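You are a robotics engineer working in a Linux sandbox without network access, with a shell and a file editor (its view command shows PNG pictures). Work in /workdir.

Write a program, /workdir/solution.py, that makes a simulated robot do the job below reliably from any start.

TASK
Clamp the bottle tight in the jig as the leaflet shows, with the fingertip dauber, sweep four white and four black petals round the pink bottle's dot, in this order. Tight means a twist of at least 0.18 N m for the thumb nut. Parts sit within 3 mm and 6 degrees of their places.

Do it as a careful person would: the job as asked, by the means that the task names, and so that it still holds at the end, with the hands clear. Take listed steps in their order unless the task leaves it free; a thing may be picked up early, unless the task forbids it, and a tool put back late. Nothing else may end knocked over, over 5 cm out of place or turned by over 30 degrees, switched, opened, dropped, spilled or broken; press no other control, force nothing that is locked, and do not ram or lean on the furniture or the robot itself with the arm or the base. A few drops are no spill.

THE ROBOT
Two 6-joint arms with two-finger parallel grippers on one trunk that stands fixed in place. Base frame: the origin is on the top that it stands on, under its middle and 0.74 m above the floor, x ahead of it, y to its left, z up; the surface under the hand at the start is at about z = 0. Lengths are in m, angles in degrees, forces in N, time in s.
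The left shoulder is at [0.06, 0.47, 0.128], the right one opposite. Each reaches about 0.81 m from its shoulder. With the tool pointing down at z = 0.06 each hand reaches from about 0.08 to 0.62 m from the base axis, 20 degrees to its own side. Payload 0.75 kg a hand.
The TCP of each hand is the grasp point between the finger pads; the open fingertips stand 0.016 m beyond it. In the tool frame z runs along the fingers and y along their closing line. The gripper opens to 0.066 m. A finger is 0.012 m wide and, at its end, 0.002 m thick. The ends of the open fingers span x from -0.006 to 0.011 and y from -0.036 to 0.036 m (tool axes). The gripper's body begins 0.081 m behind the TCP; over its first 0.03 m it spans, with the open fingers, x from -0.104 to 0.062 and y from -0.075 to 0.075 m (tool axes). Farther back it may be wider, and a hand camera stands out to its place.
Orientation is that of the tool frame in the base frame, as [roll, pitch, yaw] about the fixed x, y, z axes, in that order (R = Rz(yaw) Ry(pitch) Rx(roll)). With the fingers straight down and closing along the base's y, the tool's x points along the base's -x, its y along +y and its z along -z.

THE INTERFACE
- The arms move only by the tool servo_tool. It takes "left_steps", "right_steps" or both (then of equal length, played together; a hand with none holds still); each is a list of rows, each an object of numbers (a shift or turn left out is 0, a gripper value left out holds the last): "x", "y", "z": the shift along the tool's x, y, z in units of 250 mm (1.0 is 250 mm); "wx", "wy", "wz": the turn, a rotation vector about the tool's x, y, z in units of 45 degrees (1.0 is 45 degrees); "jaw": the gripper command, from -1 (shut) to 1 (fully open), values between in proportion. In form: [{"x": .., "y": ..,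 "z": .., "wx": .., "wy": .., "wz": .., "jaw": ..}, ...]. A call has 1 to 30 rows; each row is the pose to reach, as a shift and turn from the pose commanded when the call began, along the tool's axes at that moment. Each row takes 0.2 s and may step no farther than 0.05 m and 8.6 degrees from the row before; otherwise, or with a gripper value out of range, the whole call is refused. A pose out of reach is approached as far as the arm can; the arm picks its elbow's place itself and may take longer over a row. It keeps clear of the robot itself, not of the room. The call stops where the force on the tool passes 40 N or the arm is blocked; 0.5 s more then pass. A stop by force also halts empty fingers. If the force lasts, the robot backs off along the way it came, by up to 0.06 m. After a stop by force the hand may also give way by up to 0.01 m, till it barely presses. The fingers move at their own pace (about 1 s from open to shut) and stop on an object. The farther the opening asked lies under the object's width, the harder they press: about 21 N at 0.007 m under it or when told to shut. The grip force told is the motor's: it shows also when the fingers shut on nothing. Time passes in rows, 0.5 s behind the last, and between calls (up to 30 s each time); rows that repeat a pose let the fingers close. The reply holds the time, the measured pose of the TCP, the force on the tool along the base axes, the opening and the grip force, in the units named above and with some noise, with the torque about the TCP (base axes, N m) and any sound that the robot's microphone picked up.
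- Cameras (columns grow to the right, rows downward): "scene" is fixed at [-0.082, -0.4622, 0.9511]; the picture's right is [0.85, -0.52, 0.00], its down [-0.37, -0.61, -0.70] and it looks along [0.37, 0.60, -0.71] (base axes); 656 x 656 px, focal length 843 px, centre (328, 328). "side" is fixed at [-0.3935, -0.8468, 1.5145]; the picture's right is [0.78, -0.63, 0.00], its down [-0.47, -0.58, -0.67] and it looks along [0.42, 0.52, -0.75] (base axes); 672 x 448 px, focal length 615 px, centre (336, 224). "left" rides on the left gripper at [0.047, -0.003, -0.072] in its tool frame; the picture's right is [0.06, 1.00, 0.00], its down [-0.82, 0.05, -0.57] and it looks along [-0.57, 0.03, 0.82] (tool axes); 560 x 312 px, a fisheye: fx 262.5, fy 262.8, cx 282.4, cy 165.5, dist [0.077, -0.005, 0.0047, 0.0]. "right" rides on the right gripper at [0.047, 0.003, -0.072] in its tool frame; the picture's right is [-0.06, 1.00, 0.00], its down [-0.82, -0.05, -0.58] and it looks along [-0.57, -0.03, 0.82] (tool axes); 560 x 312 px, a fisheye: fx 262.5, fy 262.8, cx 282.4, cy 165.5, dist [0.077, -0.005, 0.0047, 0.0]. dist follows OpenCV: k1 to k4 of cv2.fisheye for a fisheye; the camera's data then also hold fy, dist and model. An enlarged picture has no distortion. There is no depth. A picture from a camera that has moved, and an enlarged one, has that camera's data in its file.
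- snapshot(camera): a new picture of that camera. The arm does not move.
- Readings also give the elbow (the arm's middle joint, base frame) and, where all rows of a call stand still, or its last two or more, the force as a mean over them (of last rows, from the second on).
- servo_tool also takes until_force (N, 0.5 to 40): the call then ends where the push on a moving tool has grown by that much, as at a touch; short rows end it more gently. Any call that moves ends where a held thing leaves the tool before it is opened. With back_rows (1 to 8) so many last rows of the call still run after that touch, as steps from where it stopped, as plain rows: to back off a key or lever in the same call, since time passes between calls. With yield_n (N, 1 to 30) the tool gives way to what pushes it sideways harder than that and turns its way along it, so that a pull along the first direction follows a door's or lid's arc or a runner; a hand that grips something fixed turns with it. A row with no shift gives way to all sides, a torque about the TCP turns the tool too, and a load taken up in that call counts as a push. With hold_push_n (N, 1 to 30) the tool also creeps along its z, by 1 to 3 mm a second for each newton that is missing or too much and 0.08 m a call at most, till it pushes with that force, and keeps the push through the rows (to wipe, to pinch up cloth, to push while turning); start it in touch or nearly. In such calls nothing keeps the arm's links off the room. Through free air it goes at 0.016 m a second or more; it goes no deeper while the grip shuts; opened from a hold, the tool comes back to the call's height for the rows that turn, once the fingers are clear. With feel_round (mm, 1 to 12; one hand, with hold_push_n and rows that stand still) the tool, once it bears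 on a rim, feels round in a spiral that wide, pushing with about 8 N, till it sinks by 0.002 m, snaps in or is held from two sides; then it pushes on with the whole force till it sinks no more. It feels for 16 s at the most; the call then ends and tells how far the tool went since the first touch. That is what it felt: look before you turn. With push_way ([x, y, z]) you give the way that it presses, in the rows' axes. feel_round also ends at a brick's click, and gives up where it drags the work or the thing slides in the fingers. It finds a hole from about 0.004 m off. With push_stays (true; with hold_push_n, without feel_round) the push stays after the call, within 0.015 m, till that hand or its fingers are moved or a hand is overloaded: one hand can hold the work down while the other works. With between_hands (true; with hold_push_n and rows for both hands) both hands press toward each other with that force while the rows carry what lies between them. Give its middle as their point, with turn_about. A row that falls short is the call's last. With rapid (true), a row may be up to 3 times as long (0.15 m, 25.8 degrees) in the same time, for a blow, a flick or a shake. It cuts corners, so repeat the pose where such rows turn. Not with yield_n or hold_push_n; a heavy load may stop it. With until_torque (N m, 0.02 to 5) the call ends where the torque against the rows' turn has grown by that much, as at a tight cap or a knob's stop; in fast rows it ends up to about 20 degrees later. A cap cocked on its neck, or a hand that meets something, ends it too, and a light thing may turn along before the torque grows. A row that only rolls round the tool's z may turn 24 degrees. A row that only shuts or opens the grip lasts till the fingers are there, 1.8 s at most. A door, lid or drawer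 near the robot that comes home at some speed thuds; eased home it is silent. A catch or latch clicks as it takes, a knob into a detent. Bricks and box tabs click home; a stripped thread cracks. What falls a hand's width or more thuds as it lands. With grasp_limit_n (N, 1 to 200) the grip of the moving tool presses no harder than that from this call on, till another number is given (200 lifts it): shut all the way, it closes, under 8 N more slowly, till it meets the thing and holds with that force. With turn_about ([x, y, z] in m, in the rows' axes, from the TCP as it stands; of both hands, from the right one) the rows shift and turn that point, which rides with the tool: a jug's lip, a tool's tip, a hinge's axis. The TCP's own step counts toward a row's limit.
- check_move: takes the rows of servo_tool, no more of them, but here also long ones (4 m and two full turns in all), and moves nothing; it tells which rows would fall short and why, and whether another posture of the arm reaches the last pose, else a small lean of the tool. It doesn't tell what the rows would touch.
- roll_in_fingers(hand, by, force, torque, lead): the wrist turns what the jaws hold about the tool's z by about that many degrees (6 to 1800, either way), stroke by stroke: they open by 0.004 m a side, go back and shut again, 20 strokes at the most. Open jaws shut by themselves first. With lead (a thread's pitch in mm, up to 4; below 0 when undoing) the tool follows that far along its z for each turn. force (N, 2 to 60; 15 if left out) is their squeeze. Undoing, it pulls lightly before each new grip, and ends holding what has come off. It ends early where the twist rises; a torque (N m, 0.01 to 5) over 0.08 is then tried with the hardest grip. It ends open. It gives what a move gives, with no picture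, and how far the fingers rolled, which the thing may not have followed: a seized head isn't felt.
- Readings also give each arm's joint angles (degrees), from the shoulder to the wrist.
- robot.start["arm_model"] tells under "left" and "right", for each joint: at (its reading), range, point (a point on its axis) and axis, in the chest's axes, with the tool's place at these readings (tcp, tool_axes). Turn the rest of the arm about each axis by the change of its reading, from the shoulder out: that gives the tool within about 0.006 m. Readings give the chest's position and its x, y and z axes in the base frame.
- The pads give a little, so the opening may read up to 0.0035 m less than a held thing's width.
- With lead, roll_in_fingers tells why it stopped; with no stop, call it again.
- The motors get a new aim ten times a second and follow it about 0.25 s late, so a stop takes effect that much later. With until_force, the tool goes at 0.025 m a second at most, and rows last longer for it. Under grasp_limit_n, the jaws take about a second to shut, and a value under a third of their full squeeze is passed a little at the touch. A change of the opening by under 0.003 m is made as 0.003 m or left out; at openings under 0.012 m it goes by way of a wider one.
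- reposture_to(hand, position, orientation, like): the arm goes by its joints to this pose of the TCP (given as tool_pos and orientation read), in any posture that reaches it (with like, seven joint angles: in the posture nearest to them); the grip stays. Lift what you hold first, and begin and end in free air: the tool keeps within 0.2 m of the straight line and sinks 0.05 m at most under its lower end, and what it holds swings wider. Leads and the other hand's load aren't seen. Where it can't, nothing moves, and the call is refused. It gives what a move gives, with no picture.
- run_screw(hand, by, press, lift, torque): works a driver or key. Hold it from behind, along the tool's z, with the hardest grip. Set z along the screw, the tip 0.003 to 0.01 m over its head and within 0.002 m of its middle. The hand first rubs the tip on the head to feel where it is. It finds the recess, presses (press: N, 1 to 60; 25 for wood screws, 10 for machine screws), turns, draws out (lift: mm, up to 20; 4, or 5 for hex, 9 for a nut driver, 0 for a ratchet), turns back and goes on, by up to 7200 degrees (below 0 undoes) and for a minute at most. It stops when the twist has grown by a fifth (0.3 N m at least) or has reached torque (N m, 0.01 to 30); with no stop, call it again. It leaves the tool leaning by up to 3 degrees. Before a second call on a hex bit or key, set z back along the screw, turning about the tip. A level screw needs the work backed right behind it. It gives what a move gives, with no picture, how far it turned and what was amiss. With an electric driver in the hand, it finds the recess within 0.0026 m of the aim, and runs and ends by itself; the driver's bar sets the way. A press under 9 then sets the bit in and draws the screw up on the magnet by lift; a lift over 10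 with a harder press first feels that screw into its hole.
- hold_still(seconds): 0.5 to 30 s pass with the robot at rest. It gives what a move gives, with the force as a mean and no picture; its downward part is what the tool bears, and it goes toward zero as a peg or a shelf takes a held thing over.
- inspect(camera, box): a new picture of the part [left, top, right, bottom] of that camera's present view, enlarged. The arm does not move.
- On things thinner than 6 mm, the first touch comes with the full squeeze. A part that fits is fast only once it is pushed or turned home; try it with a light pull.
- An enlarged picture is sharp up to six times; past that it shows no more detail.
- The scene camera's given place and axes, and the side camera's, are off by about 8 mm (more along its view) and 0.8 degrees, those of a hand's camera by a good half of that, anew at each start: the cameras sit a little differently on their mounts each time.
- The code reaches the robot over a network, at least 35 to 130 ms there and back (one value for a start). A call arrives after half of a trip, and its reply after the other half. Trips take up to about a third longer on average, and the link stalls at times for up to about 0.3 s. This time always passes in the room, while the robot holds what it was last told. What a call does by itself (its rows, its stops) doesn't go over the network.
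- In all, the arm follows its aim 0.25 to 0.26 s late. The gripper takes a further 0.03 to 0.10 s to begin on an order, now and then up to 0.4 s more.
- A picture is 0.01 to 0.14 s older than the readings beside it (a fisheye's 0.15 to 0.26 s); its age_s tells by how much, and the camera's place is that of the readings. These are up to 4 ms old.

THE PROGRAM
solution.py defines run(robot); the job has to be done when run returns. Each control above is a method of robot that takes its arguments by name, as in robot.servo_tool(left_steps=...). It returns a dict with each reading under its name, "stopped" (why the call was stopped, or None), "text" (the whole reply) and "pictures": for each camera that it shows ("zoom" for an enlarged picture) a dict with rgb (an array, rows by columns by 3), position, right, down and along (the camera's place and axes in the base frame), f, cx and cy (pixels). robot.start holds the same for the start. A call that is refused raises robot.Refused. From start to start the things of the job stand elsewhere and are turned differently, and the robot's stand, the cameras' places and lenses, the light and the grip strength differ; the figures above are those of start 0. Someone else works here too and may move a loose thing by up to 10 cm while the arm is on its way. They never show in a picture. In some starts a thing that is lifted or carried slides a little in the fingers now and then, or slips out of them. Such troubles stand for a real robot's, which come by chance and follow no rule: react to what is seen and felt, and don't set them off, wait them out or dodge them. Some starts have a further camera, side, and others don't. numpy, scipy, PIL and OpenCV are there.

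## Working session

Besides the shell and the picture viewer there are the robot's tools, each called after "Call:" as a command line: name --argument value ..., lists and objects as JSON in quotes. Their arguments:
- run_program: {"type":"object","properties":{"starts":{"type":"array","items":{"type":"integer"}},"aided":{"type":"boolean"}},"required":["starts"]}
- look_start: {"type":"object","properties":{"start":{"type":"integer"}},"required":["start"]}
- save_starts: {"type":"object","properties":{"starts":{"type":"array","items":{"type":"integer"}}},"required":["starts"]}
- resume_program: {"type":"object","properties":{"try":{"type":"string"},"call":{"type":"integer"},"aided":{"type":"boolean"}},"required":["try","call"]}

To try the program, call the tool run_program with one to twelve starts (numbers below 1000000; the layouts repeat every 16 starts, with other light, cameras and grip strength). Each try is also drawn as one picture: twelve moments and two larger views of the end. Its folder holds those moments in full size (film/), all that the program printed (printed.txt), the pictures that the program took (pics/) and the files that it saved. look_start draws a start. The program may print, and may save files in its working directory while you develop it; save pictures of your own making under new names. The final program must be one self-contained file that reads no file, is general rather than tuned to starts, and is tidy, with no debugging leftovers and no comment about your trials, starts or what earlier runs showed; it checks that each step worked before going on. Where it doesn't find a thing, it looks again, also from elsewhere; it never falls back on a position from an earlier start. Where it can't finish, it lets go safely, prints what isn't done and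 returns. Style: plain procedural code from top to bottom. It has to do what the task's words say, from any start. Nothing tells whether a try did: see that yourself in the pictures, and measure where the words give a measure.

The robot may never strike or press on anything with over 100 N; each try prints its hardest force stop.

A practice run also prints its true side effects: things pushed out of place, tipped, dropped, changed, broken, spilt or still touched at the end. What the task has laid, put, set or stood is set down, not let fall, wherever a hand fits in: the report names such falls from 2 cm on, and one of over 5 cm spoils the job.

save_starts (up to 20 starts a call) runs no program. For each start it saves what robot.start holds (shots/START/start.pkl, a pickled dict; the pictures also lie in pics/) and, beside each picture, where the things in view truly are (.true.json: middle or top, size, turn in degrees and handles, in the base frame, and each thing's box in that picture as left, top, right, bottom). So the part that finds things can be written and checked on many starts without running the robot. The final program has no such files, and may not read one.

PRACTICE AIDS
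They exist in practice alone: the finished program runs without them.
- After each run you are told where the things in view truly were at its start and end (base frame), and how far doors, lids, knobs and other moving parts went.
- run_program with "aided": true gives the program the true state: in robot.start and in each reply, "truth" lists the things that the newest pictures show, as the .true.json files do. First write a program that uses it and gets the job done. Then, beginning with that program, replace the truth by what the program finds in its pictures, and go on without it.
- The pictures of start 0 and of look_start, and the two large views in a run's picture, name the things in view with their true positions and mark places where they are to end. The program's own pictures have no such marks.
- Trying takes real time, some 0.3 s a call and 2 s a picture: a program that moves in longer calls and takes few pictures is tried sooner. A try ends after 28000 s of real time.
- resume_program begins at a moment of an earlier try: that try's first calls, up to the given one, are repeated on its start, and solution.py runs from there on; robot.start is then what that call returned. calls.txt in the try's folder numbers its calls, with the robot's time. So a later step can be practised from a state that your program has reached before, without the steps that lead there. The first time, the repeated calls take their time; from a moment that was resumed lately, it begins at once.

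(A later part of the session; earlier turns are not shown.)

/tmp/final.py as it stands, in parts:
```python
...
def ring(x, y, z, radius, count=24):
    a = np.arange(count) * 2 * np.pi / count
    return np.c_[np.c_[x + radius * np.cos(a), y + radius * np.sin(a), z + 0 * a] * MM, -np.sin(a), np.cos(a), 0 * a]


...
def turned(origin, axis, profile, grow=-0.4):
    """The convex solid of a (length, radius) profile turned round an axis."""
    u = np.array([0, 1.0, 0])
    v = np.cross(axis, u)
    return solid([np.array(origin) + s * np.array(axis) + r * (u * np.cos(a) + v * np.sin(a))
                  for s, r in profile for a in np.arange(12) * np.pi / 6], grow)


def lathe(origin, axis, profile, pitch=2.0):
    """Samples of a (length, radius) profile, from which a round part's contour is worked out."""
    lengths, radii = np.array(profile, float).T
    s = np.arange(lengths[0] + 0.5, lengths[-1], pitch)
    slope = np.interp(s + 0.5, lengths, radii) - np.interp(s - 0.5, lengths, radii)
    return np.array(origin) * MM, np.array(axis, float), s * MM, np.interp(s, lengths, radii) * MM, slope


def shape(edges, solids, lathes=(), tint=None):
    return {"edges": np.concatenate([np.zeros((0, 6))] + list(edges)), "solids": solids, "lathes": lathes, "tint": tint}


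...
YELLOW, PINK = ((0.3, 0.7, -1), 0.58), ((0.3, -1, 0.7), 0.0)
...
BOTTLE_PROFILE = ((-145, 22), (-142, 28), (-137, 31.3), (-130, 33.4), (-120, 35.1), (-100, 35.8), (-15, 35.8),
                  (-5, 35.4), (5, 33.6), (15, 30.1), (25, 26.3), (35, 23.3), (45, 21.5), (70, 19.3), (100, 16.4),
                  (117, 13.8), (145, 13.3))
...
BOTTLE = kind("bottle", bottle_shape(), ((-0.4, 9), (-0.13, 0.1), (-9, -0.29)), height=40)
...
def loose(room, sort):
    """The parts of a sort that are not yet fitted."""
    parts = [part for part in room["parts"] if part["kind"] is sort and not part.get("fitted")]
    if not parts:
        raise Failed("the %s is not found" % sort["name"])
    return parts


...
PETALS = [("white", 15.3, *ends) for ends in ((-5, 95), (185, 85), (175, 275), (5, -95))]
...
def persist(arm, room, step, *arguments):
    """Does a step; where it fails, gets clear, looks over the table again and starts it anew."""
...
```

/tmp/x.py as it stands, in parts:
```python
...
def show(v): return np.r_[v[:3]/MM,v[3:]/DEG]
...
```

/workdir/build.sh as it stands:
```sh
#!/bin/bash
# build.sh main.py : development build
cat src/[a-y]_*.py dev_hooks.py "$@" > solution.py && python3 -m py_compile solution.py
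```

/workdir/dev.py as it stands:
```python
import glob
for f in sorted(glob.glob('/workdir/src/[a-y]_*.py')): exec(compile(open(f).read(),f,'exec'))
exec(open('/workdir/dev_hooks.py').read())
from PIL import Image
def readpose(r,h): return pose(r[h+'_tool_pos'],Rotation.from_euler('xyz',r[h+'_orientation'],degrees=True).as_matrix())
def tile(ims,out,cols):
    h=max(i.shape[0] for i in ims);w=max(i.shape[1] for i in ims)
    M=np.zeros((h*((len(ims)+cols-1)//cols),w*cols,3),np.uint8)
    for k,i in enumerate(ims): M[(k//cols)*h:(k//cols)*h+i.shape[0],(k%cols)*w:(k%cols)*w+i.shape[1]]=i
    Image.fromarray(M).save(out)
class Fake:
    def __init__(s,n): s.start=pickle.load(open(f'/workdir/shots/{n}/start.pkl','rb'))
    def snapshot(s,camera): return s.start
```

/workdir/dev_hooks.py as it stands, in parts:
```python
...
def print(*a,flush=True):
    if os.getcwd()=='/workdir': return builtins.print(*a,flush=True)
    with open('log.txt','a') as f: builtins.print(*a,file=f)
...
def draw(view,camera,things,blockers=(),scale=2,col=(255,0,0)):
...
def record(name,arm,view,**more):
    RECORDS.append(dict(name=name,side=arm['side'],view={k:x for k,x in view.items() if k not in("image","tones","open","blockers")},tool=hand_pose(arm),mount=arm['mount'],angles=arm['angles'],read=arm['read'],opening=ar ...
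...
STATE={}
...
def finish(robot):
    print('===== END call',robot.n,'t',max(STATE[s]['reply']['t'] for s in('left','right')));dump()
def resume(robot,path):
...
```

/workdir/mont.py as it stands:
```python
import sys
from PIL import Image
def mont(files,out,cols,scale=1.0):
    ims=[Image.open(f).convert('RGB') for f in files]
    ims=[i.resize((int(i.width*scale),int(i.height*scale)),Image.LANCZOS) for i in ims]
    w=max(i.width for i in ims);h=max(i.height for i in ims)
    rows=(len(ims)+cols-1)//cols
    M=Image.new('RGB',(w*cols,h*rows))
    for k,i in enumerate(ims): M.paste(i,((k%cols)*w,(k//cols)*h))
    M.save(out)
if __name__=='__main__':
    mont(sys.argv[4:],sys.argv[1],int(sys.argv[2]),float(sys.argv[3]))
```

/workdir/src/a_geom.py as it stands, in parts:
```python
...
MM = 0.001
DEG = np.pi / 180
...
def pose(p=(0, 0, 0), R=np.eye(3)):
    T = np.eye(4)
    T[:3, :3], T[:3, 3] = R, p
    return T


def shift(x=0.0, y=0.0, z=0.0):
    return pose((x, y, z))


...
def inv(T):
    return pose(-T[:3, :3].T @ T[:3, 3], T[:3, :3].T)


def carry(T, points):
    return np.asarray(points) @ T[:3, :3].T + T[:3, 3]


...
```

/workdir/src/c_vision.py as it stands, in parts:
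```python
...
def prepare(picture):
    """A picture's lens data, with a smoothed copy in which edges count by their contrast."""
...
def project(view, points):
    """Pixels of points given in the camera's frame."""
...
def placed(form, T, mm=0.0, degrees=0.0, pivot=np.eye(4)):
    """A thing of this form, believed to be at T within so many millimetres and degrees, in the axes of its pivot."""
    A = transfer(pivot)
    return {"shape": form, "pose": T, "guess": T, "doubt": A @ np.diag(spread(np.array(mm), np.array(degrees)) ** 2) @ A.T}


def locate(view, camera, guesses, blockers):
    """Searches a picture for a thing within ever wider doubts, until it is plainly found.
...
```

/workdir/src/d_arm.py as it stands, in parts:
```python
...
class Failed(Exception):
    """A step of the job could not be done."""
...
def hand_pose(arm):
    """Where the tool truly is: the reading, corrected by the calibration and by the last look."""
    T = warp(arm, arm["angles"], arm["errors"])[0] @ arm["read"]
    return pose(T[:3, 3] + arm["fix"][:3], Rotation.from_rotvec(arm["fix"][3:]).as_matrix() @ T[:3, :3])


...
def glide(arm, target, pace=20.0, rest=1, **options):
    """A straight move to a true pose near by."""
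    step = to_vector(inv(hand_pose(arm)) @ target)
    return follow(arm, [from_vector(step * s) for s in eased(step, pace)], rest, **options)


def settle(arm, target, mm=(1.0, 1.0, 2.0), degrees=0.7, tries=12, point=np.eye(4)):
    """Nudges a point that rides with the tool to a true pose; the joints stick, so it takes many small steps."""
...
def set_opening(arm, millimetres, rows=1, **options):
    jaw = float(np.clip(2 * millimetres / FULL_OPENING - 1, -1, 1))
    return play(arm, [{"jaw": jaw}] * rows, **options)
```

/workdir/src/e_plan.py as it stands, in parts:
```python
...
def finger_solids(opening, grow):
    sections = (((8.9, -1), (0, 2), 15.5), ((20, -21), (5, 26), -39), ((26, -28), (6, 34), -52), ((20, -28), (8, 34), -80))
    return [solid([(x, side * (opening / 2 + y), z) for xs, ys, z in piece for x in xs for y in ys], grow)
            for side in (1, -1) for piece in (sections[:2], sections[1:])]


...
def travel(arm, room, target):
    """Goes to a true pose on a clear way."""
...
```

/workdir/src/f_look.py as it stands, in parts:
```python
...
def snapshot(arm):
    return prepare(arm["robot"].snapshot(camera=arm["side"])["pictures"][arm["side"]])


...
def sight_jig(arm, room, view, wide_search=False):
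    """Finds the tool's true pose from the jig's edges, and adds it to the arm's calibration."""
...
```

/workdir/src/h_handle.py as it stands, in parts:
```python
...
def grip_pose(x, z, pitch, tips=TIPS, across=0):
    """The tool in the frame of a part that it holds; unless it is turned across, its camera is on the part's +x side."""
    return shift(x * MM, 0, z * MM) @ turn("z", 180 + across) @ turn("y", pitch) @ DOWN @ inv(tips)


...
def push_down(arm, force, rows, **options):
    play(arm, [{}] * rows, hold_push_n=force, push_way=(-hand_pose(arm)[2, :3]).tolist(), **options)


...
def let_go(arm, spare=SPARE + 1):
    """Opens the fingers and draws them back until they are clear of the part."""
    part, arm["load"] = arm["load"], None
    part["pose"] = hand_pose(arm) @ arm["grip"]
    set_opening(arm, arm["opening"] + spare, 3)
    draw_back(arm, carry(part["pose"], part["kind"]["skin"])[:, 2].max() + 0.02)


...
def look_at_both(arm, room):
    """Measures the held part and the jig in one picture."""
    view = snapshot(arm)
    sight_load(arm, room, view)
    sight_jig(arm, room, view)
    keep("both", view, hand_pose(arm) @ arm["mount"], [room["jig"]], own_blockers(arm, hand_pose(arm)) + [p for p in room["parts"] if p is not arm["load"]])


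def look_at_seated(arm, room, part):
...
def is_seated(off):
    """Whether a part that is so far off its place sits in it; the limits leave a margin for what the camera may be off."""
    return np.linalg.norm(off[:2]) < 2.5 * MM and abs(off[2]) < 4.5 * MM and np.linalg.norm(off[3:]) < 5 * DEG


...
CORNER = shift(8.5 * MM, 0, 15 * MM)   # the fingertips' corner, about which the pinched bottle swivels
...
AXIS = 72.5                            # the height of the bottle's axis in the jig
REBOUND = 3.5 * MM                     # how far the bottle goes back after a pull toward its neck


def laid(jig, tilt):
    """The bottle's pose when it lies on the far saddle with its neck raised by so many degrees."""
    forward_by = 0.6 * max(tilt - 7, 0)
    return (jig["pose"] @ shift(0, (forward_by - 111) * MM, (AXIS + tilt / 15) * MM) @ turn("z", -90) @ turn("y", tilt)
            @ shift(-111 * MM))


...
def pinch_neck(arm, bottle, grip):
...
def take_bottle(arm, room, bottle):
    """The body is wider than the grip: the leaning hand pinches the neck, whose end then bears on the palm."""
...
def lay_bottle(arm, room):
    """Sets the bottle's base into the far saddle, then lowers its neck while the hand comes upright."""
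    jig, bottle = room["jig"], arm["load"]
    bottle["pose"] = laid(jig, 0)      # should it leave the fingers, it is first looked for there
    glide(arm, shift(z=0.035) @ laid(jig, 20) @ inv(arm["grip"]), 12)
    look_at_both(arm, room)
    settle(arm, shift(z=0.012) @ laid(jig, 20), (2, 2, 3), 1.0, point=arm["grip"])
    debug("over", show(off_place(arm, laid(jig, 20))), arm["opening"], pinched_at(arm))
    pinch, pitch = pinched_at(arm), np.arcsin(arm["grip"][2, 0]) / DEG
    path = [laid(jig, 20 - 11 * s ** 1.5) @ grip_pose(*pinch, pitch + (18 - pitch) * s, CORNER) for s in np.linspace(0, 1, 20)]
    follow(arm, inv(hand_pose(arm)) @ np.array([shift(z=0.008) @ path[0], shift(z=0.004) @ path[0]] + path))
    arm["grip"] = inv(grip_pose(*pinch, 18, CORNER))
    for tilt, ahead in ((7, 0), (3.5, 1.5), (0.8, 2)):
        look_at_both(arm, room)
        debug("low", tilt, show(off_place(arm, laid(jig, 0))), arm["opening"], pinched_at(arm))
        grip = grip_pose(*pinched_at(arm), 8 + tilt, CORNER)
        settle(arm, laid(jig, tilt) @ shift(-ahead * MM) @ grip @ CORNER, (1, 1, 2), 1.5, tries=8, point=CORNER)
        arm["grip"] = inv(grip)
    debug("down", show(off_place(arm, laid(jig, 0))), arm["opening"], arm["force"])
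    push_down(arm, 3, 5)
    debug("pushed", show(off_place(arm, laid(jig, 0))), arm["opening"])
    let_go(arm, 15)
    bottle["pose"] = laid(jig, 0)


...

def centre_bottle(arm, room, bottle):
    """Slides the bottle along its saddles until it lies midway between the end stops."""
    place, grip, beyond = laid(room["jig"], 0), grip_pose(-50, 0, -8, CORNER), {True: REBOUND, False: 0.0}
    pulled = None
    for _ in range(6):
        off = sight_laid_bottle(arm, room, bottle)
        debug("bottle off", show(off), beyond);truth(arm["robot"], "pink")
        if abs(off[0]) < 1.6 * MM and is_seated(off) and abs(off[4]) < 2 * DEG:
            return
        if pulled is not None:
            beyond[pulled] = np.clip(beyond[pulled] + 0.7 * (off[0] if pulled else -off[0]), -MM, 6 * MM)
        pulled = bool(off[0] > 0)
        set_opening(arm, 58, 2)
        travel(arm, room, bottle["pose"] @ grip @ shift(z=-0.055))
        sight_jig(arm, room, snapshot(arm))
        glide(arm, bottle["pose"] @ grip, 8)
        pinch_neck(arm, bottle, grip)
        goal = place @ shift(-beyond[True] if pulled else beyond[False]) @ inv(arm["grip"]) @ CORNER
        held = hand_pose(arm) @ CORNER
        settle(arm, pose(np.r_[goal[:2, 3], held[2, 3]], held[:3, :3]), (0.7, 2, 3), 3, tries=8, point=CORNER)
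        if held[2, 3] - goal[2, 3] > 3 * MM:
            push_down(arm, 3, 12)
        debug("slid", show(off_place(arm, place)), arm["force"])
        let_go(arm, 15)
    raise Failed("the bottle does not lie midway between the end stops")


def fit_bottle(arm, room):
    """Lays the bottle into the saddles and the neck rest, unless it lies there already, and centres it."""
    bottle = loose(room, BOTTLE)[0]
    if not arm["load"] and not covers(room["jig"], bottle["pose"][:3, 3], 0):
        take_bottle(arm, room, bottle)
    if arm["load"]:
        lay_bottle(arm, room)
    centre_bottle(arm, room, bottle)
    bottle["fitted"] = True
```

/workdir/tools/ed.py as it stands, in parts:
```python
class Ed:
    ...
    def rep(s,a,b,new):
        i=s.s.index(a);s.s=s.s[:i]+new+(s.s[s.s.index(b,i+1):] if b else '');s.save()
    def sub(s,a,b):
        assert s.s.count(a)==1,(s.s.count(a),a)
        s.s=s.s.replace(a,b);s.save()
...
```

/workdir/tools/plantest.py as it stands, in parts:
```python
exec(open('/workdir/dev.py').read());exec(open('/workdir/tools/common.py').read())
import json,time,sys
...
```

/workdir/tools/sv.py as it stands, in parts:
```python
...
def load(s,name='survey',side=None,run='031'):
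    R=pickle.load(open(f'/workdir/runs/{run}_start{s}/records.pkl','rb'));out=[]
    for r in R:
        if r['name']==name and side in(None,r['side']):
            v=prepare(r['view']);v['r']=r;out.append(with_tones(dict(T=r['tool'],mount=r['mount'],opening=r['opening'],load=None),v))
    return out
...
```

```bash
cd /workdir; cat > /tmp/x7.py <<'EOF'

def tell(robot,what):
    p=robot.snapshot(camera='scene')
    T=sorted([t for t in p['truth'] if t['name'] in('bottle saddle','pink bottle','neck rest','end stop')],key=lambda t:t['centre'][1])
    print('TELL %-14s'%what,' | '.join('%s y%d t%d z%s'%(t['name'].split()[-1][:3],round(t['centre'][1]*1000),t['tilt'],[round(z*1000) for z in t['foot_top_z']]) for t in T))
_ss=sight_slide
def sight_slide(arm,room):
    s=_ss(arm,room);tell(arm['robot'],'slide %.1f'%(s/MM));return s
def truth(*a): pass
_debug=debug
def debug(*a):
    _debug(*a)
    if isinstance(a[0],str) and (a[0].startswith('  r ') or a[0].startswith('   down')) and STATE.get('watch'): tell(STATE['robot'],a[0][:20])
def run(robot):
    robot,left,right,room=resume(robot,'/workdir/runs/053_startSS/state_NN.pkl')
    arm=right
    try:
        for k,petal in enumerate(PETALS[:4]):
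            STATE['watch']=k in(1,3)
            print('SHOWS',persist(arm,room,paint_petal,*petal))
        sight_slide(arm,room)
    except Failed as f: print('Stopped',f)
    finally: finish(robot)
EOF
sed 's/SS/34/; s/NN/21/' /tmp/x7.py > /tmp/x8.py; ./build.sh tools/common.py /tmp/x8.py
```

```text
(no output)
```

Call:
resume_program --try "053_start34" --call 836 --aided true

```text
start 34: the program ran to its end; ended at 1347 s after 261 calls; force stops 0; side effects: none; picture: runs/062_start34/film.png
truly, at the start (base frame, m): bottle saddle middle [0.284, 0.468, 0.023], turned 129.0 degrees; end stop middle [0.43, 0.485, 0.043], turned -90.0 degrees; bottle saddle middle [0.357, 0.154, 0.023], turned 157.0 degrees; end stop middle [0.43, 0.385, 0.043], turned -90.0 degrees; neck rest middle [0.202, 0.376, 0.037], turned 78.0 degrees; clamp bar middle [0.388, 0.556, 0.007], turned -24.0 degrees; pink bottle middle [0.43, 0.1, 0.04], turned 0.0 degrees; thumb nut middle [0.339, 0.364, 0.009], turned 77.0 degrees; thumb nut middle [0.318, 0.53, 0.009], turned -18.0 degrees; fingertip dauber middle [0.432, -0.125, 0.05], turned -90.0 degrees; drying rack middle [0.28, -0.285, 0.014], turned -90.0 degrees; resin palette middle [0.442, -0.254, 0.008], turned 99.0 degrees; jig leaflet middle [0.634, 0.118, 0.133], turned -90.0 degrees; drying rack leaflet middle [0.624, -0.335, 0.133], turned -90.0 degrees
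truly, at the end (base frame, m): bottle saddle middle [0.275, 0.005, 0.029], turned 90.0 degrees; end stop middle [0.275, -0.044, 0.045], turned -90.0 degrees; bottle saddle middle [0.275, 0.095, 0.029], turned 90.0 degrees; end stop middle [0.275, 0.264, 0.045], turned -90.0 degrees; neck rest middle [0.274, 0.2, 0.055], turned 89.0 degrees; clamp bar middle [0.275, 0.2, 0.099], turned 90.0 degrees; pink bottle middle [0.275, 0.112, 0.073], turned 0.0 degrees; thumb nut middle [0.239, 0.2, 0.115], turned 48.0 degrees; thumb nut middle [0.311, 0.2, 0.115], turned -89.0 degrees; fingertip dauber middle [0.222, -0.048, 0.205], turned -70.0 degrees; drying rack middle [0.28, -0.285, 0.014], turned -90.0 degrees; resin palette middle [0.444, -0.253, 0.008], turned 100.0 degrees; jig leaflet middle [0.634, 0.118, 0.133], turned -90.0 degrees
```

```bash
cd /workdir; grep -E "TELL|Trouble" runs/062_start34/log.txt | sed 's/ z\[6, [0-9]*\]//g; s/ z\[18, 92\]//'
```

```text
TELL slide -1.0     sto y-44 t1 | sad y5 t0 | sad y94 t4 | bot y109 t89 z[35, 111] | res y200 t0 | sto y264 t0
TELL    down        sto y-44 t1 | sad y5 t0 | sad y94 t3 | bot y110 t89 z[35, 111] | res y200 t0 | sto y264 t0
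TELL    down        sto y-44 t1 | sad y5 t0 | sad y94 t3 | bot y110 t89 z[35, 111] | res y200 t0 | sto y264 t0
TELL    down        sto y-44 t1 | sad y5 t0 | sad y94 t3 | bot y110 t89 z[35, 111] | res y200 t0 | sto y264 t0
TELL slide -0.6     sto y-44 t1 | sad y5 t0 | sad y94 t3 | bot y110 t89 z[35, 111] | res y200 t0 | sto y264 t0
TELL    down        sto y-44 t1 | sad y5 t0 | sad y94 t3 | bot y110 t89 z[35, 111] | res y200 t0 | sto y264 t0
TELL    down        sto y-44 t1 | sad y5 t0 | sad y94 t3 | bot y110 t89 z[35, 111] | res y200 t0 | sto y264 t0
TELL    down        sto y-44 t1 | sad y5 t0 | sad y94 t3 | bot y110 t89 z[35, 111] | res y200 t0 | sto y264 t0
TELL    down        sto y-44 t1 | sad y5 t1 | sad y95 t2 | bot y111 t89 z[35, 110] | res y200 t0 | sto y264 t0
TELL   r 14.5 a 185 h -0. sto y-44 t1 | sad y5 t0 | sad y94 t2 | bot y110 t89 z[35, 111] | res y200 t0 | sto y264 t0
TELL   r 14.9 a 179 h -1. sto y-44 t1 | sad y5 t0 | sad y94 t3 | bot y110 t89 z[35, 111] | res y200 t0 | sto y264 t0
TELL   r 15.0 a 171 h -0. sto y-44 t1 | sad y5 t0 | sad y94 t2 | bot y110 t89 z[35, 111] | res y200 t0 | sto y264 t0
TELL   r 15.8 a 158 h -1. sto y-44 t1 | sad y5 t0 | sad y94 t2 | bot y110 t89 z[35, 111] | res y200 t0 | sto y264 t0
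TELL   r 16.9 a 140 h -1. sto y-44 t1 | sad y5 t0 | sad y94 t2 | bot y110 t89 z[35, 111] | res y200 t0 | sto y264 t0
TELL   r 15.1 a 131 h -1. sto y-44 t1 | sad y5 t0 | sad y95 t0 | bot y112 t89 z[35, 110] | res y200 t0 | sto y264 t0
TELL   r 15.1 a 129 h -1. sto y-44 t1 | sad y5 t0 | sad y95 t0 | bot y112 t89 z[35, 110] | res y200 t0 | sto y264 t0
TELL   r 16.0 a 123 h -1. sto y-44 t1 | sad y5 t0 | sad y95 t0 | bot y112 t89 z[35, 110] | res y200 t0 | sto y264 t0
TELL   r 15.3 a 114 h -1. sto y-44 t1 | sad y5 t0 | sad y95 t0 | bot y112 t89 z[35, 110] | res y200 t0 | sto y264 t0
TELL   r 15.2 a 106 h -1. sto y-44 t1 | sad y5 t0 | sad y95 t0 | bot y112 t89 z[35, 110] | res y200 t0 | sto y264 t0
TELL   r 16.2 a 93 h -1.4 sto y-44 t1 | sad y5 t0 | sad y95 t0 | bot y112 t89 z[35, 110] | res y200 t0 | sto y264 t0
TELL   r 15.7 a 85 h -1.2 sto y-44 t1 | sad y5 t0 | sad y95 t0 | bot y112 t89 z[35, 110] | res y200 t0 | sto y264 t0
TELL slide 1.8      sto y-44 t1 | sad y5 t0 | sad y95 t0 | bot y112 t89 z[35, 110] | res y200 t0 | sto y264 t0
TELL    down        sto y-44 t1 | sad y5 t0 | sad y95 t0 | bot y112 t89 z[35, 110] | res y200 t0 | sto y264 t0
TELL    down        sto y-44 t1 | sad y5 t0 | sad y95 t0 | bot y112 t89 z[35, 110] | res y200 t0 | sto y264 t0
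TELL    down        sto y-44 t1 | sad y5 t0 | sad y95 t0 | bot y112 t89 z[35, 110] | res y200 t0 | sto y264 t0
TELL    down        sto y-44 t1 | sad y5 t0 | sad y95 t0 | bot y112 t89 z[35, 110] | res y200 t0 | sto y264 t0
TELL slide 1.9      sto y-44 t1 | sad y5 t0 | sad y95 t0 | bot y112 t89 z[35, 110] | res y200 t0 | sto y264 t0
TELL    down        sto y-44 t1 | sad y5 t0 | sad y95 t0 | bot y112 t89 z[35, 110] | res y200 t0 | sto y264 t0
TELL    down        sto y-44 t1 | sad y5 t0 | sad y95 t0 | bot y112 t89 z[35, 110] | res y200 t0 | sto y264 t0
TELL    down        sto y-44 t1 | sad y5 t0 | sad y95 t0 | bot y112 t89 z[35, 110] | res y200 t0 | sto y264 t0
TELL    down        sto y-44 t1 | sad y5 t0 | sad y95 t0 | bot y112 t89 z[35, 110] | res y200 t0 | sto y264 t0
TELL   r 15.7 a -5 h -0.2 sto y-44 t1 | sad y5 t0 | sad y95 t0 | bot y112 t89 z[35, 110] | res y200 t0 | sto y264 t0
TELL   r 15.7 a -8 h 0.2 sto y-44 t1 | sad y5 t0 | sad y95 t0 | bot y112 t89 z[35, 110] | res y200 t0 | sto y264 t0
TELL   r 16.3 a -10 h 0.1 sto y-44 t1 | sad y5 t0 | sad y95 t0 | bot y112 t89 z[35, 110] | res y200 t0 | sto y264 t0
TELL   r 15.4 a -17 h 0.1 sto y-44 t1 | sad y5 t0 | sad y95 t0 | bot y112 t89 z[35, 110] | res y200 t0 | sto y264 t0
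TELL   r 15.7 a -38 h -0. sto y-44 t1 | sad y5 t0 | sad y95 t0 | bot y112 t89 z[35, 110] | res y200 t0 | sto y264 t0
TELL   r 16.3 a -43 h 0.2 sto y-44 t1 | sad y5 t0 | sad y95 t0 | bot y112 t89 z[35, 110] | res y200 t0 | sto y264 t0
TELL   r 17.0 a -57 h 0.8 sto y-44 t1 | sad y5 t0 | sad y95 t0 | bot y112 t89 z[35, 110] | res y200 t0 | sto y264 t0
TELL   r 16.1 a -68 h 0.5 sto y-44 t1 | sad y5 t0 | sad y95 t0 | bot y112 t89 z[35, 110] | res y200 t0 | sto y264 t0
TELL   r 15.4 a -76 h 0.7 sto y-44 t1 | sad y5 t0 | sad y95 t0 | bot y112 t89 z[35, 110] | res y200 t0 | sto y264 t0
TELL   r 15.1 a -81 h 0.4 sto y-44 t1 | sad y5 t0 | sad y95 t0 | bot y112 t89 z[35, 110] | res y200 t0 | sto y264 t0
TELL   r 15.1 a -91 h 0.2 sto y-44 t1 | sad y5 t0 | sad y95 t0 | bot y112 t89 z[35, 110] | res y200 t0 | sto y264 t0
TELL   r 15.1 a -98 h 0.1 sto y-44 t1 | sad y5 t0 | sad y95 t0 | bot y112 t89 z[35, 110] | res y200 t0 | sto y264 t0
TELL slide 1.7      sto y-44 t1 | sad y5 t0 | sad y95 t0 | bot y112 t89 z[35, 110] | res y200 t0 | sto y264 t0
```

```bash
cd /workdir; grep -B3 "bottle off" runs/061_start34/log.txt; f=$(grep -B1 "bottle off" runs/061_start34/log.txt | grep -o "k[0-9]*" | tail -1); cp runs/061_start34/${f}_part.jpg /tmp/m.jpg
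```

```text
bottle match 1.00 of 180 [-2.19  0.97  0.4   0.   -0.1   0.18]
   [k012]
TELL laid 2.2       sto y-45 t2 z[6, 84] | sad y5 t0 z[6, 52] | sad y95 t0 z[6, 52] | bot y111 t89 z[35, 111] | res y200 t0 z[18, 92] | sto y264 t0 z[6, 84]
bottle off [-2.19  0.97  0.4   0.   -0.1   0.18] {True: 0.0035, False: 0.0}
--
bottle match 0.99 of 172 [-0.16  0.57  0.29  0.   -0.06 -0.31]
   [k013]
TELL laid 0.2       sto y-45 t2 z[6, 84] | sad y5 t0 z[6, 52] | sad y95 t0 z[6, 52] | bot y109 t89 z[34, 111] | res y200 t0 z[18, 92] | sto y264 t0 z[6, 84]
bottle off [-0.16  0.57  0.29  0.   -0.06 -0.31] {True: 0.0035, False: 0.0}cp: cannot stat 'runs/061_start34/_part.jpg': No such file or directory
```

View /tmp/m.jpg

```text
The path /tmp/m.jpg does not exist. Please provide a valid path.
```

```bash
cd /workdir; python3 mont.py /tmp/m.png 1 1.3 runs/061_start34/k012_part.jpg runs/061_start34/k013_part.jpg
```

```text
(no output)
```

View /tmp/m.png

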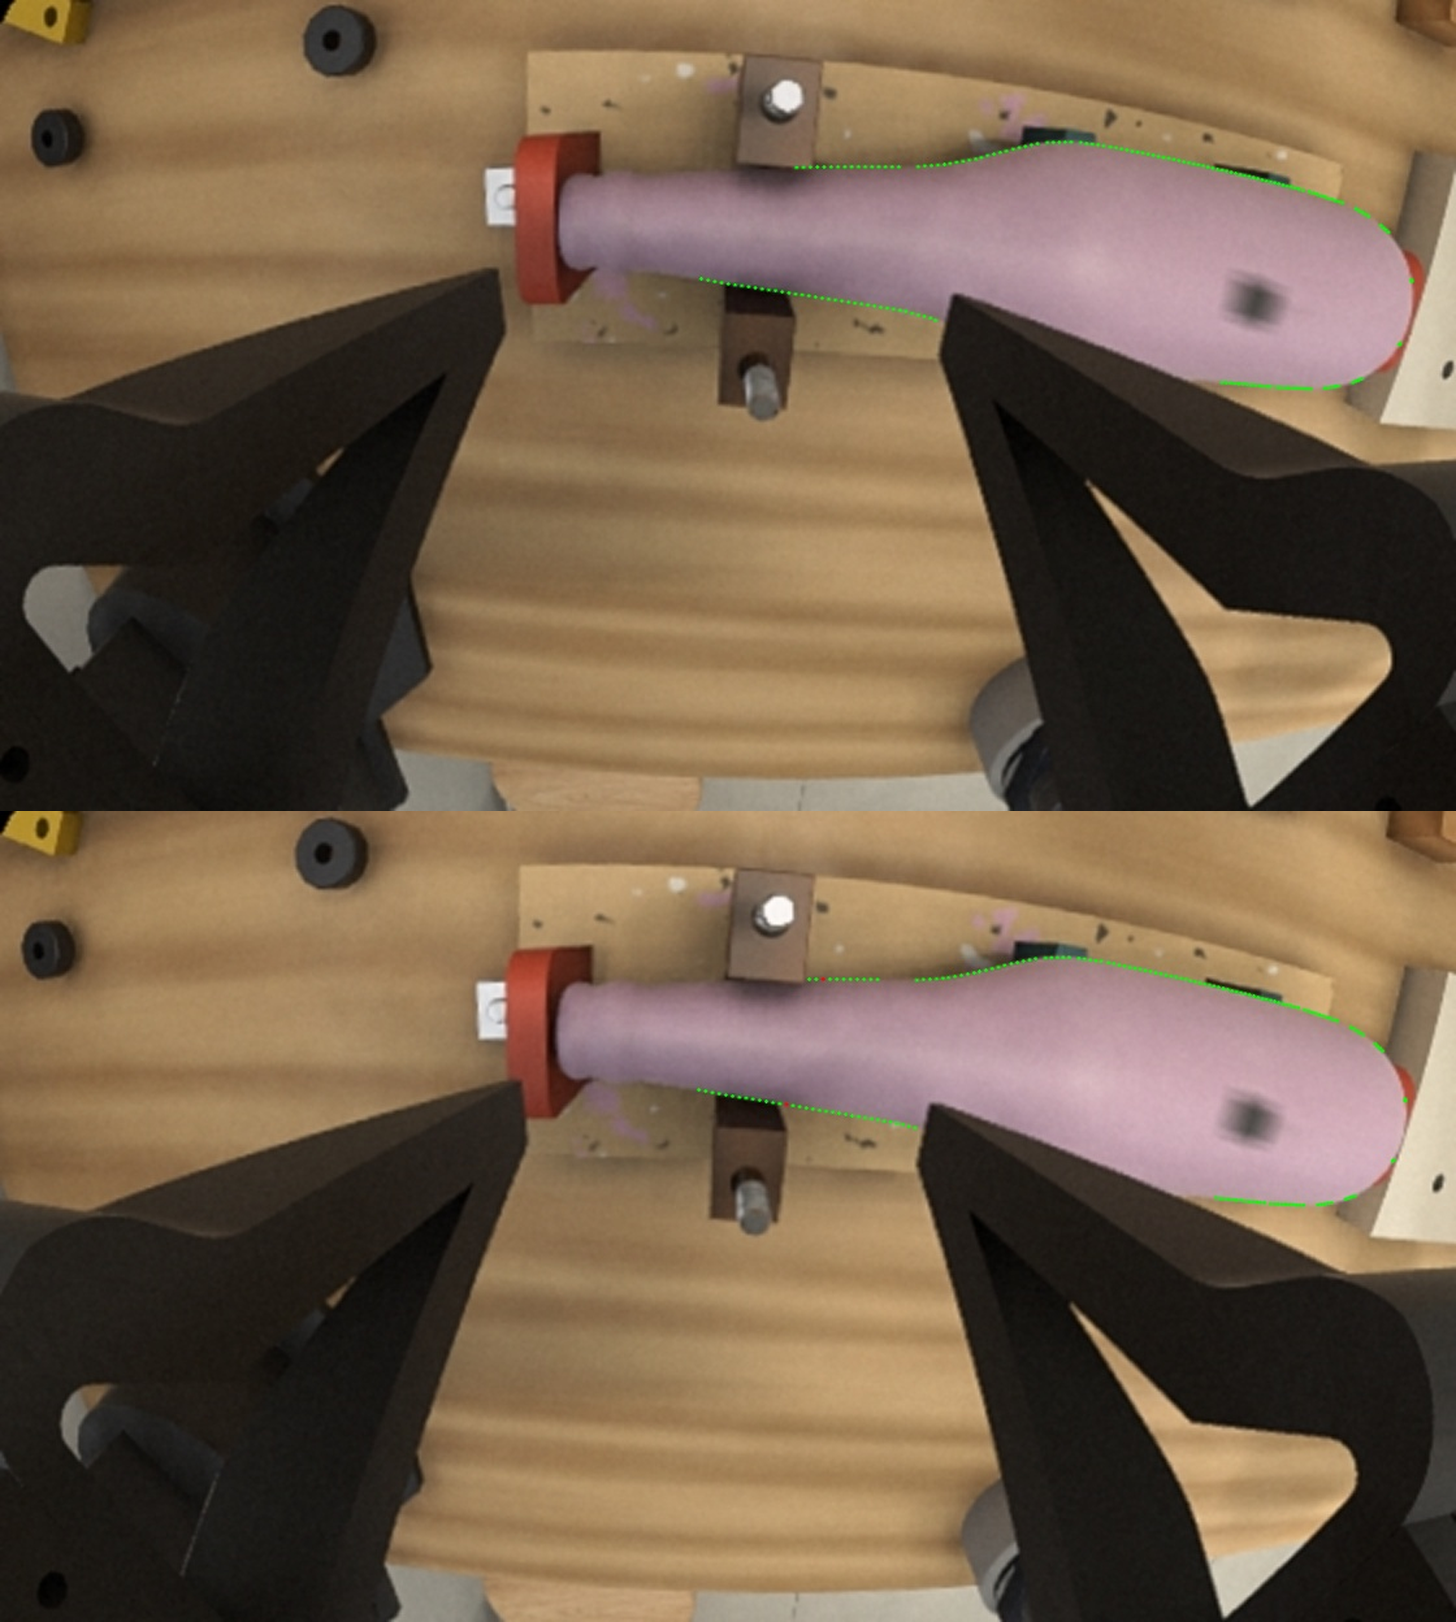

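```bash
cd /workdir; cat > /tmp/e.py <<'EOF'
import sys,re; sys.path.insert(0,'/workdir/tools')
from ed import Ed
h=Ed('h_handle.py')
h.rep('def centre_bottle(arm, room, bottle):','def fit_bottle','''def shift_bottle(arm, room, bottle, place):
    """Shifts the laid bottle to a place near by. Its neck is raised for that, as the saddles would else only rock."""
    grip = grip_pose(-50, 0, -8, CORNER)
    set_opening(arm, 58, 2)
    travel(arm, room, bottle["pose"] @ grip @ shift(z=-0.055))
    sight_jig(arm, room, snapshot(arm))
    glide(arm, bottle["pose"] @ grip, 8)
    pinch_neck(arm, bottle, grip)
    held, goal = hand_pose(arm) @ CORNER, (place @ inv(arm["grip"]) @ CORNER)[:3, 3]
    raised = max(held[2, 3], goal[2] + 5 * MM)
    for point in ([*held[:2, 3], raised], [*goal[:2], raised], goal + [0, 0, 1.5 * MM]):
        settle(arm, pose(point, held[:3, :3]), (0.5, 2, 1.5), 3, tries=8, point=CORNER)
        debug("slid", (hand_pose(arm) @ CORNER)[:3, 3] / MM - goal / MM, arm["force"]);truth(arm["robot"], "pink")
    push_down(arm, 3, 5)
    let_go(arm, 15)


def centre_bottle(arm, room, bottle):
    """Sees to it that the bottle lies midway between the end stops."""
    for limit in (1.2, 1.2, 1.2, 1.6, 1.6, 2.0):
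        off = sight_laid_bottle(arm, room, bottle)
        debug("bottle off", show(off));truth(arm["robot"], "pink")
        if abs(off[0]) < limit * MM and is_seated(off) and abs(off[4]) < 2 * DEG:
            return
        shift_bottle(arm, room, bottle, laid(room["jig"], 0))
    raise Failed("the bottle does not lie midway between the end stops")


''')
h.sub('REBOUND = 3.5 * MM                     # how far the bottle goes back after a pull toward its neck\n','')
h.sub('((7, 0), (3.5, 1.5), (0.8, 2))','((7, 0), (3.5, 1.2), (0.8, 1.2))')
h.sub('''    sight_jig(arm, room, view)
    bottle["pose"] = place
''','''    sight_jig(arm, room, view)
    bottle["pose"] = place
    record("laid", arm, view, room=pickle.dumps(room))
''')
EOF
python3 /tmp/e.py
cat > /tmp/x7.py <<'EOF'

def tell(robot,what):
    p=robot.snapshot(camera='scene')
    T=sorted([t for t in p['truth'] if t['name'] in('bottle saddle','pink bottle','neck rest','end stop')],key=lambda t:t['centre'][1])
    print('TELL %-14s'%what,' | '.join('%s y%d t%d'%(t['name'].split()[-1][:3],round(t['centre'][1]*1000),t['tilt']) for t in T))
    return [t['centre'][1] for t in T if t['name']=='pink bottle'][0]
_slb=sight_laid_bottle
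def sight_laid_bottle(arm,room,bottle):
    off=_slb(arm,room,bottle);RECORDS[-1]['true']=tell(arm['robot'],'laid %.1f'%(-off[0]/MM));return off
def truth(robot,*a): pass
def run(robot):
    robot,left,right,room=resume(robot,'/workdir/runs/053_startSS/state_NN.pkl')
    arm=left
    try:
        bottle=loose(room,BOTTLE)[0]
        take_bottle(arm,room,bottle);lay_bottle(arm,room)
        sight_laid_bottle(arm,room,bottle)
        for target in (1,3,1,-1,1,3.5,1,-1.5,1):
            print('TARGET',target)
            shift_bottle(arm,room,bottle,laid(room['jig'],0)@shift(-target*MM))
            sight_laid_bottle(arm,room,bottle)
    except Failed as f: print('Stopped',f)
    finally: finish(robot)
EOF
sed 's/SS/34/; s/NN/12/' /tmp/x7.py > /tmp/x8.py; ./build.sh tools/common.py /tmp/x8.py; grep -h fit_bottle runs/053_start{29,31}/log.txt
```

```text
===== 12 fit_bottle attempt 0 call 357 t 513.4
===== 12 fit_bottle attempt 0 call 392 t 573.6
```

Call:
resume_program --try "053_start34" --call 390 --aided true

```text
start 34: the program ran to its end; ended at 1057 s after 383 calls; force stops 0; side effects: none; picture: runs/063_start34/film.png
truly, at the start (base frame, m): bottle saddle middle [0.284, 0.468, 0.023], turned 129.0 degrees; end stop middle [0.43, 0.485, 0.043], turned -90.0 degrees; bottle saddle middle [0.357, 0.154, 0.023], turned 157.0 degrees; end stop middle [0.43, 0.385, 0.043], turned -90.0 degrees; neck rest middle [0.202, 0.376, 0.037], turned 78.0 degrees; clamp bar middle [0.388, 0.556, 0.007], turned -24.0 degrees; pink bottle middle [0.43, 0.1, 0.04], turned 0.0 degrees; thumb nut middle [0.339, 0.364, 0.009], turned 77.0 degrees; thumb nut middle [0.318, 0.53, 0.009], turned -18.0 degrees; fingertip dauber middle [0.432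, -0.125, 0.05], turned -90.0 degrees; drying rack middle [0.28, -0.285, 0.014], turned -90.0 degrees; resin palette middle [0.442, -0.254, 0.008], turned 99.0 degrees; jig leaflet middle [0.634, 0.118, 0.133], turned -90.0 degrees; drying rack leaflet middle [0.624, -0.335, 0.133], turned -90.0 degrees
truly, at the end (base frame, m): bottle saddle middle [0.275, 0.005, 0.029], turned 90.0 degrees; end stop middle [0.275, -0.044, 0.045], turned -90.0 degrees; bottle saddle middle [0.275, 0.095, 0.029], turned 90.0 degrees; end stop middle [0.275, 0.264, 0.045], turned -90.0 degrees; neck rest middle [0.276, 0.199, 0.055], turned 90.0 degrees; clamp bar middle [0.388, 0.556, 0.007], turned -24.0 degrees; pink bottle middle [0.275, 0.111, 0.073], turned -1.0 degrees; thumb nut middle [0.339, 0.364, 0.009], turned 77.0 degrees; thumb nut middle [0.318, 0.53, 0.009], turned -18.0 degrees; fingertip dauber middle [0.432, -0.125, 0.05], turned -90.0 degrees; drying rack middle [0.28, -0.285, 0.014], turned -90.0 degrees; jig leaflet middle [0.634, 0.118, 0.133], turned -90.0 degrees; resin palette middle [0.442, -0.254, 0.008], turned 99.0 degrees; drying rack leaflet middle [0.624, -0.335, 0.133], turned -90.0 degrees
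```

```bash
cd /workdir; grep -E "TELL|Trouble|Stopped|slid |^down|^pushed|^low|TARGET" runs/063_start34/log.txt
```

```text
low 7 [-0.06 -2.28 14.99 -0.3   7.62  1.14] 47.800000000000004 [-32.7   -0.98]
low 3.5 [ 3.31 -0.03 14.25  0.02  6.95  0.13] 47.5 [-33.29  -1.08]
low 0.8 [-0.11 -0.51  7.64  0.17  3.18  0.32] 47.5 [-33.64  -1.01]
down [-0.91 -0.04  3.8   0.4   0.59 -0.32] 47.5 [-1.6 -0.2  2.2]
pushed [-0.65  0.65  2.73  0.41  0.4  -0.29] 47.5
TELL laid 1.4       sto y-45 t1 | sad y5 t0 | sad y95 t0 | bot y111 t89 | res y200 t0 | sto y264 t0
TARGET 1
slid [ 1.7  -0.    5.43] [ 7.6 -9.  -2.4]
slid [ 1.7  -0.    5.43] [ 7.6 -9.  -2.4]
slid [-0.06  0.98  1.62] [-1.8  7.7 -2. ]
TELL laid 0.2       sto y-45 t1 | sad y5 t0 | sad y94 t1 | bot y109 t89 | res y200 t0 | sto y264 t0
TARGET 3
slid [ 0.04 -2.19  4.04] [-0.4  2.2 -5.3]
slid [ 0.74 -0.5   5.53] [ 5.4 -8.2 -3.1]
slid [-0.28  0.59  1.49] [-2.   5.6 -2.2]
TELL laid 1.0       sto y-45 t1 | sad y5 t0 | sad y95 t0 | bot y110 t89 | res y200 t0 | sto y264 t0
TARGET 1
slid [1.   0.23 4.56] [ 1.  -1.8 -8.5]
slid [1.   0.23 4.56] [ 1.  -1.8 -8.5]
slid [-0.44  0.83  1.44] [-1.6  3.9 -1.1]
TELL laid 1.1       sto y-45 t1 | sad y5 t0 | sad y95 t0 | bot y110 t89 | res y199 t0 | sto y264 t0
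TARGET -1
slid [1.59 1.49 5.53] [ 1.4 -1.9 -3.3]
slid [0.89 0.66 3.36] [ 0.4  0.7 -1.1]
slid [ 0.58 -0.27  0.69] [ 3.5 -3.8  0.9]
TELL laid -1.8      sto y-45 t1 | sad y5 t0 | sad y95 t0 | bot y107 t89 | res y199 t0 | sto y264 t0
TARGET 1
slid [ 1.41 -3.69  4.64] [ 3.3 -5.7 -5.8]
slid [-0.19 -0.38  5.43] [  6.  -11.1  -2. ]
slid [-0.45  1.37  0.39] [-1.7  5.2 -2.9]
TELL laid 0.5       sto y-45 t1 | sad y5 t0 | sad y94 t1 | bot y110 t89 | res y199 t0 | sto y264 t0
TARGET 3.5
slid [-0.54 -2.92  4.34] [ 0.   0.8 -7.9]
slid [ 0.11 -0.39  5.67] [  5.5 -10.6  -3.3]
slid [ 0.71 -0.24  1.83] [-2.4  2.5  0.5]
TELL laid 2.9       sto y-45 t1 | sad y5 t0 | sad y95 t0 | bot y112 t89 | res y199 t0 | sto y264 t0
TARGET 1
slid [-0.05  2.08  3.58] [-1.   2.7 -6.4]
slid [0.35 0.43 4.84] [-0.4  1.5 -5.6]
slid [-0.74  0.24  1.19] [ 0.   1.1 -3.4]
TELL laid 0.0       sto y-45 t1 | sad y5 t0 | sad y95 t0 | bot y109 t89 | res y199 t0 | sto y264 t0
TARGET -1.5
slid [-0.68  1.3   3.68] [ 1.1 -1.6 -8.6]
slid [-0.25 -1.14  6.34] [ 0.6 -2.4 -1.7]
slid [0.14 0.07 2.99] [-0.9  0.1  3.2]
TELL laid -2.4      sto y-45 t1 | sad y5 t0 | sad y94 t2 | bot y107 t90 | res y199 t0 | sto y264 t0
TARGET 1
slid [ 2.25 -5.12  6.65] [ 5.4 -7.  -4.6]
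slid [ 0.25 -0.58  6.07] [ 4.3 -7.1 -3.1]
slid [0.27 1.45 0.1 ] [-2.2  6.1 -4. ]
TELL laid 1.2       sto y-44 t1 | sad y5 t0 | sad y95 t0 | bot y111 t90 | res y199 t0 | sto y264 t0
```

```bash
cd /workdir; cat > /tmp/t21.py <<'EOF'
import sys
exec(open('/workdir/dev.py').read())
def debug(*a): pass
R=[r for d in sys.argv[1:] for r in pickle.load(open(d+'/records.pkl','rb')) if r['name']=='laid' and 'true' in r]
def variant(s,r,n=36):
    pieces = [turned((0, 0, 0), (-1, 0, 0), BOTTLE_PROFILE[a:b], -0.8) for a, b in ((0, 10), (9, 12), (11, 17))]
    ends = [ring(0, 0, -s_, r_, n_)[:, [2, 0, 1, 5, 3, 4]] for s_, r_, n_ in ((-145, 22,24), (s, r,n))]
    return shape(ends, pieces, [lathe((0, 0, 0), (-1, 0, 0), BOTTLE_PROFILE[:-1])], PINK)
ims=[]
for s,r_,n in ((144,12,24),(144.5,12,48),(144.3,13,48),(145,12,48),(145,11,48),(144,13,48),(143.5,13.5,48)):
    sh=variant(s,r_,n);E=[];M=[]
    for r in R:
        room=pickle.loads(r['room']);v=prepare(r['view']);cam=r['tool']@r['mount'];place=laid(room['jig'],0)
        bl=[placed(shape([], finger_solids(r["opening"], 1.0)), r['tool']),room['jig']]+[p for p in room['parts'] if p['kind']['name']!='bottle']
        g=placed(sh,place,(5,5,0.7),(0.3,0.3,0.5),pose(R=place[:3,:3].T))
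        seen=locate(v,cam,[g],bl)
        E.append(-(inv(place)@seen['pose'])[0,3]/MM-(r['true']-0.110)/MM);M.append(seen['match'])
    px=project(v,carry(inv(cam)@seen['pose'],[-0.14,0,0]))*6
    ims.append(draw(v,cam,[seen],bl,6)[int(px[1])-150:int(px[1])+150,int(px[0])-120:int(px[0])+120])
    print(s,r_,np.array(E).round(1),'mean %.2f sd %.2f match %.2f'%(np.mean(E),np.std(E),np.mean(M)),seen['count'])
tile(ims,'/tmp/m.png',7)
EOF
python3 /tmp/t21.py runs/063_start34
```

```text
144 12 [0.4 1.2 1.  1.1 1.2 0.5 1.  1.  0.6 0.2] mean 0.82 sd 0.34 match 0.99 172
144.5 12 [1.5 2.3 2.4 2.3 2.1 1.7 1.6 2.  1.5 1.5] mean 1.89 sd 0.34 match 0.99 191
144.3 13 [1.3 2.1 2.1 2.1 1.9 1.4 1.5 1.8 1.3 1.3] mean 1.69 sd 0.35 match 0.98 199
145 12 [1.  1.9 1.9 1.9 1.6 1.2 1.2 1.6 1.1 1.1] mean 1.44 sd 0.35 match 0.98 196
145 11 [1.3 2.2 2.2 2.1 1.9 1.5 1.5 1.9 1.3 1.4] mean 1.72 sd 0.35 match 0.99 192
144 13 [1.5 2.4 2.4 2.3 2.1 1.6 1.8 2.1 1.6 1.5] mean 1.93 sd 0.35 match 0.98 197
143.5 13.5 [1.2 2.2 1.8 2.1 2.2 1.3 2.  1.9 1.6 1. ] mean 1.74 sd 0.41 match 0.96 200
```

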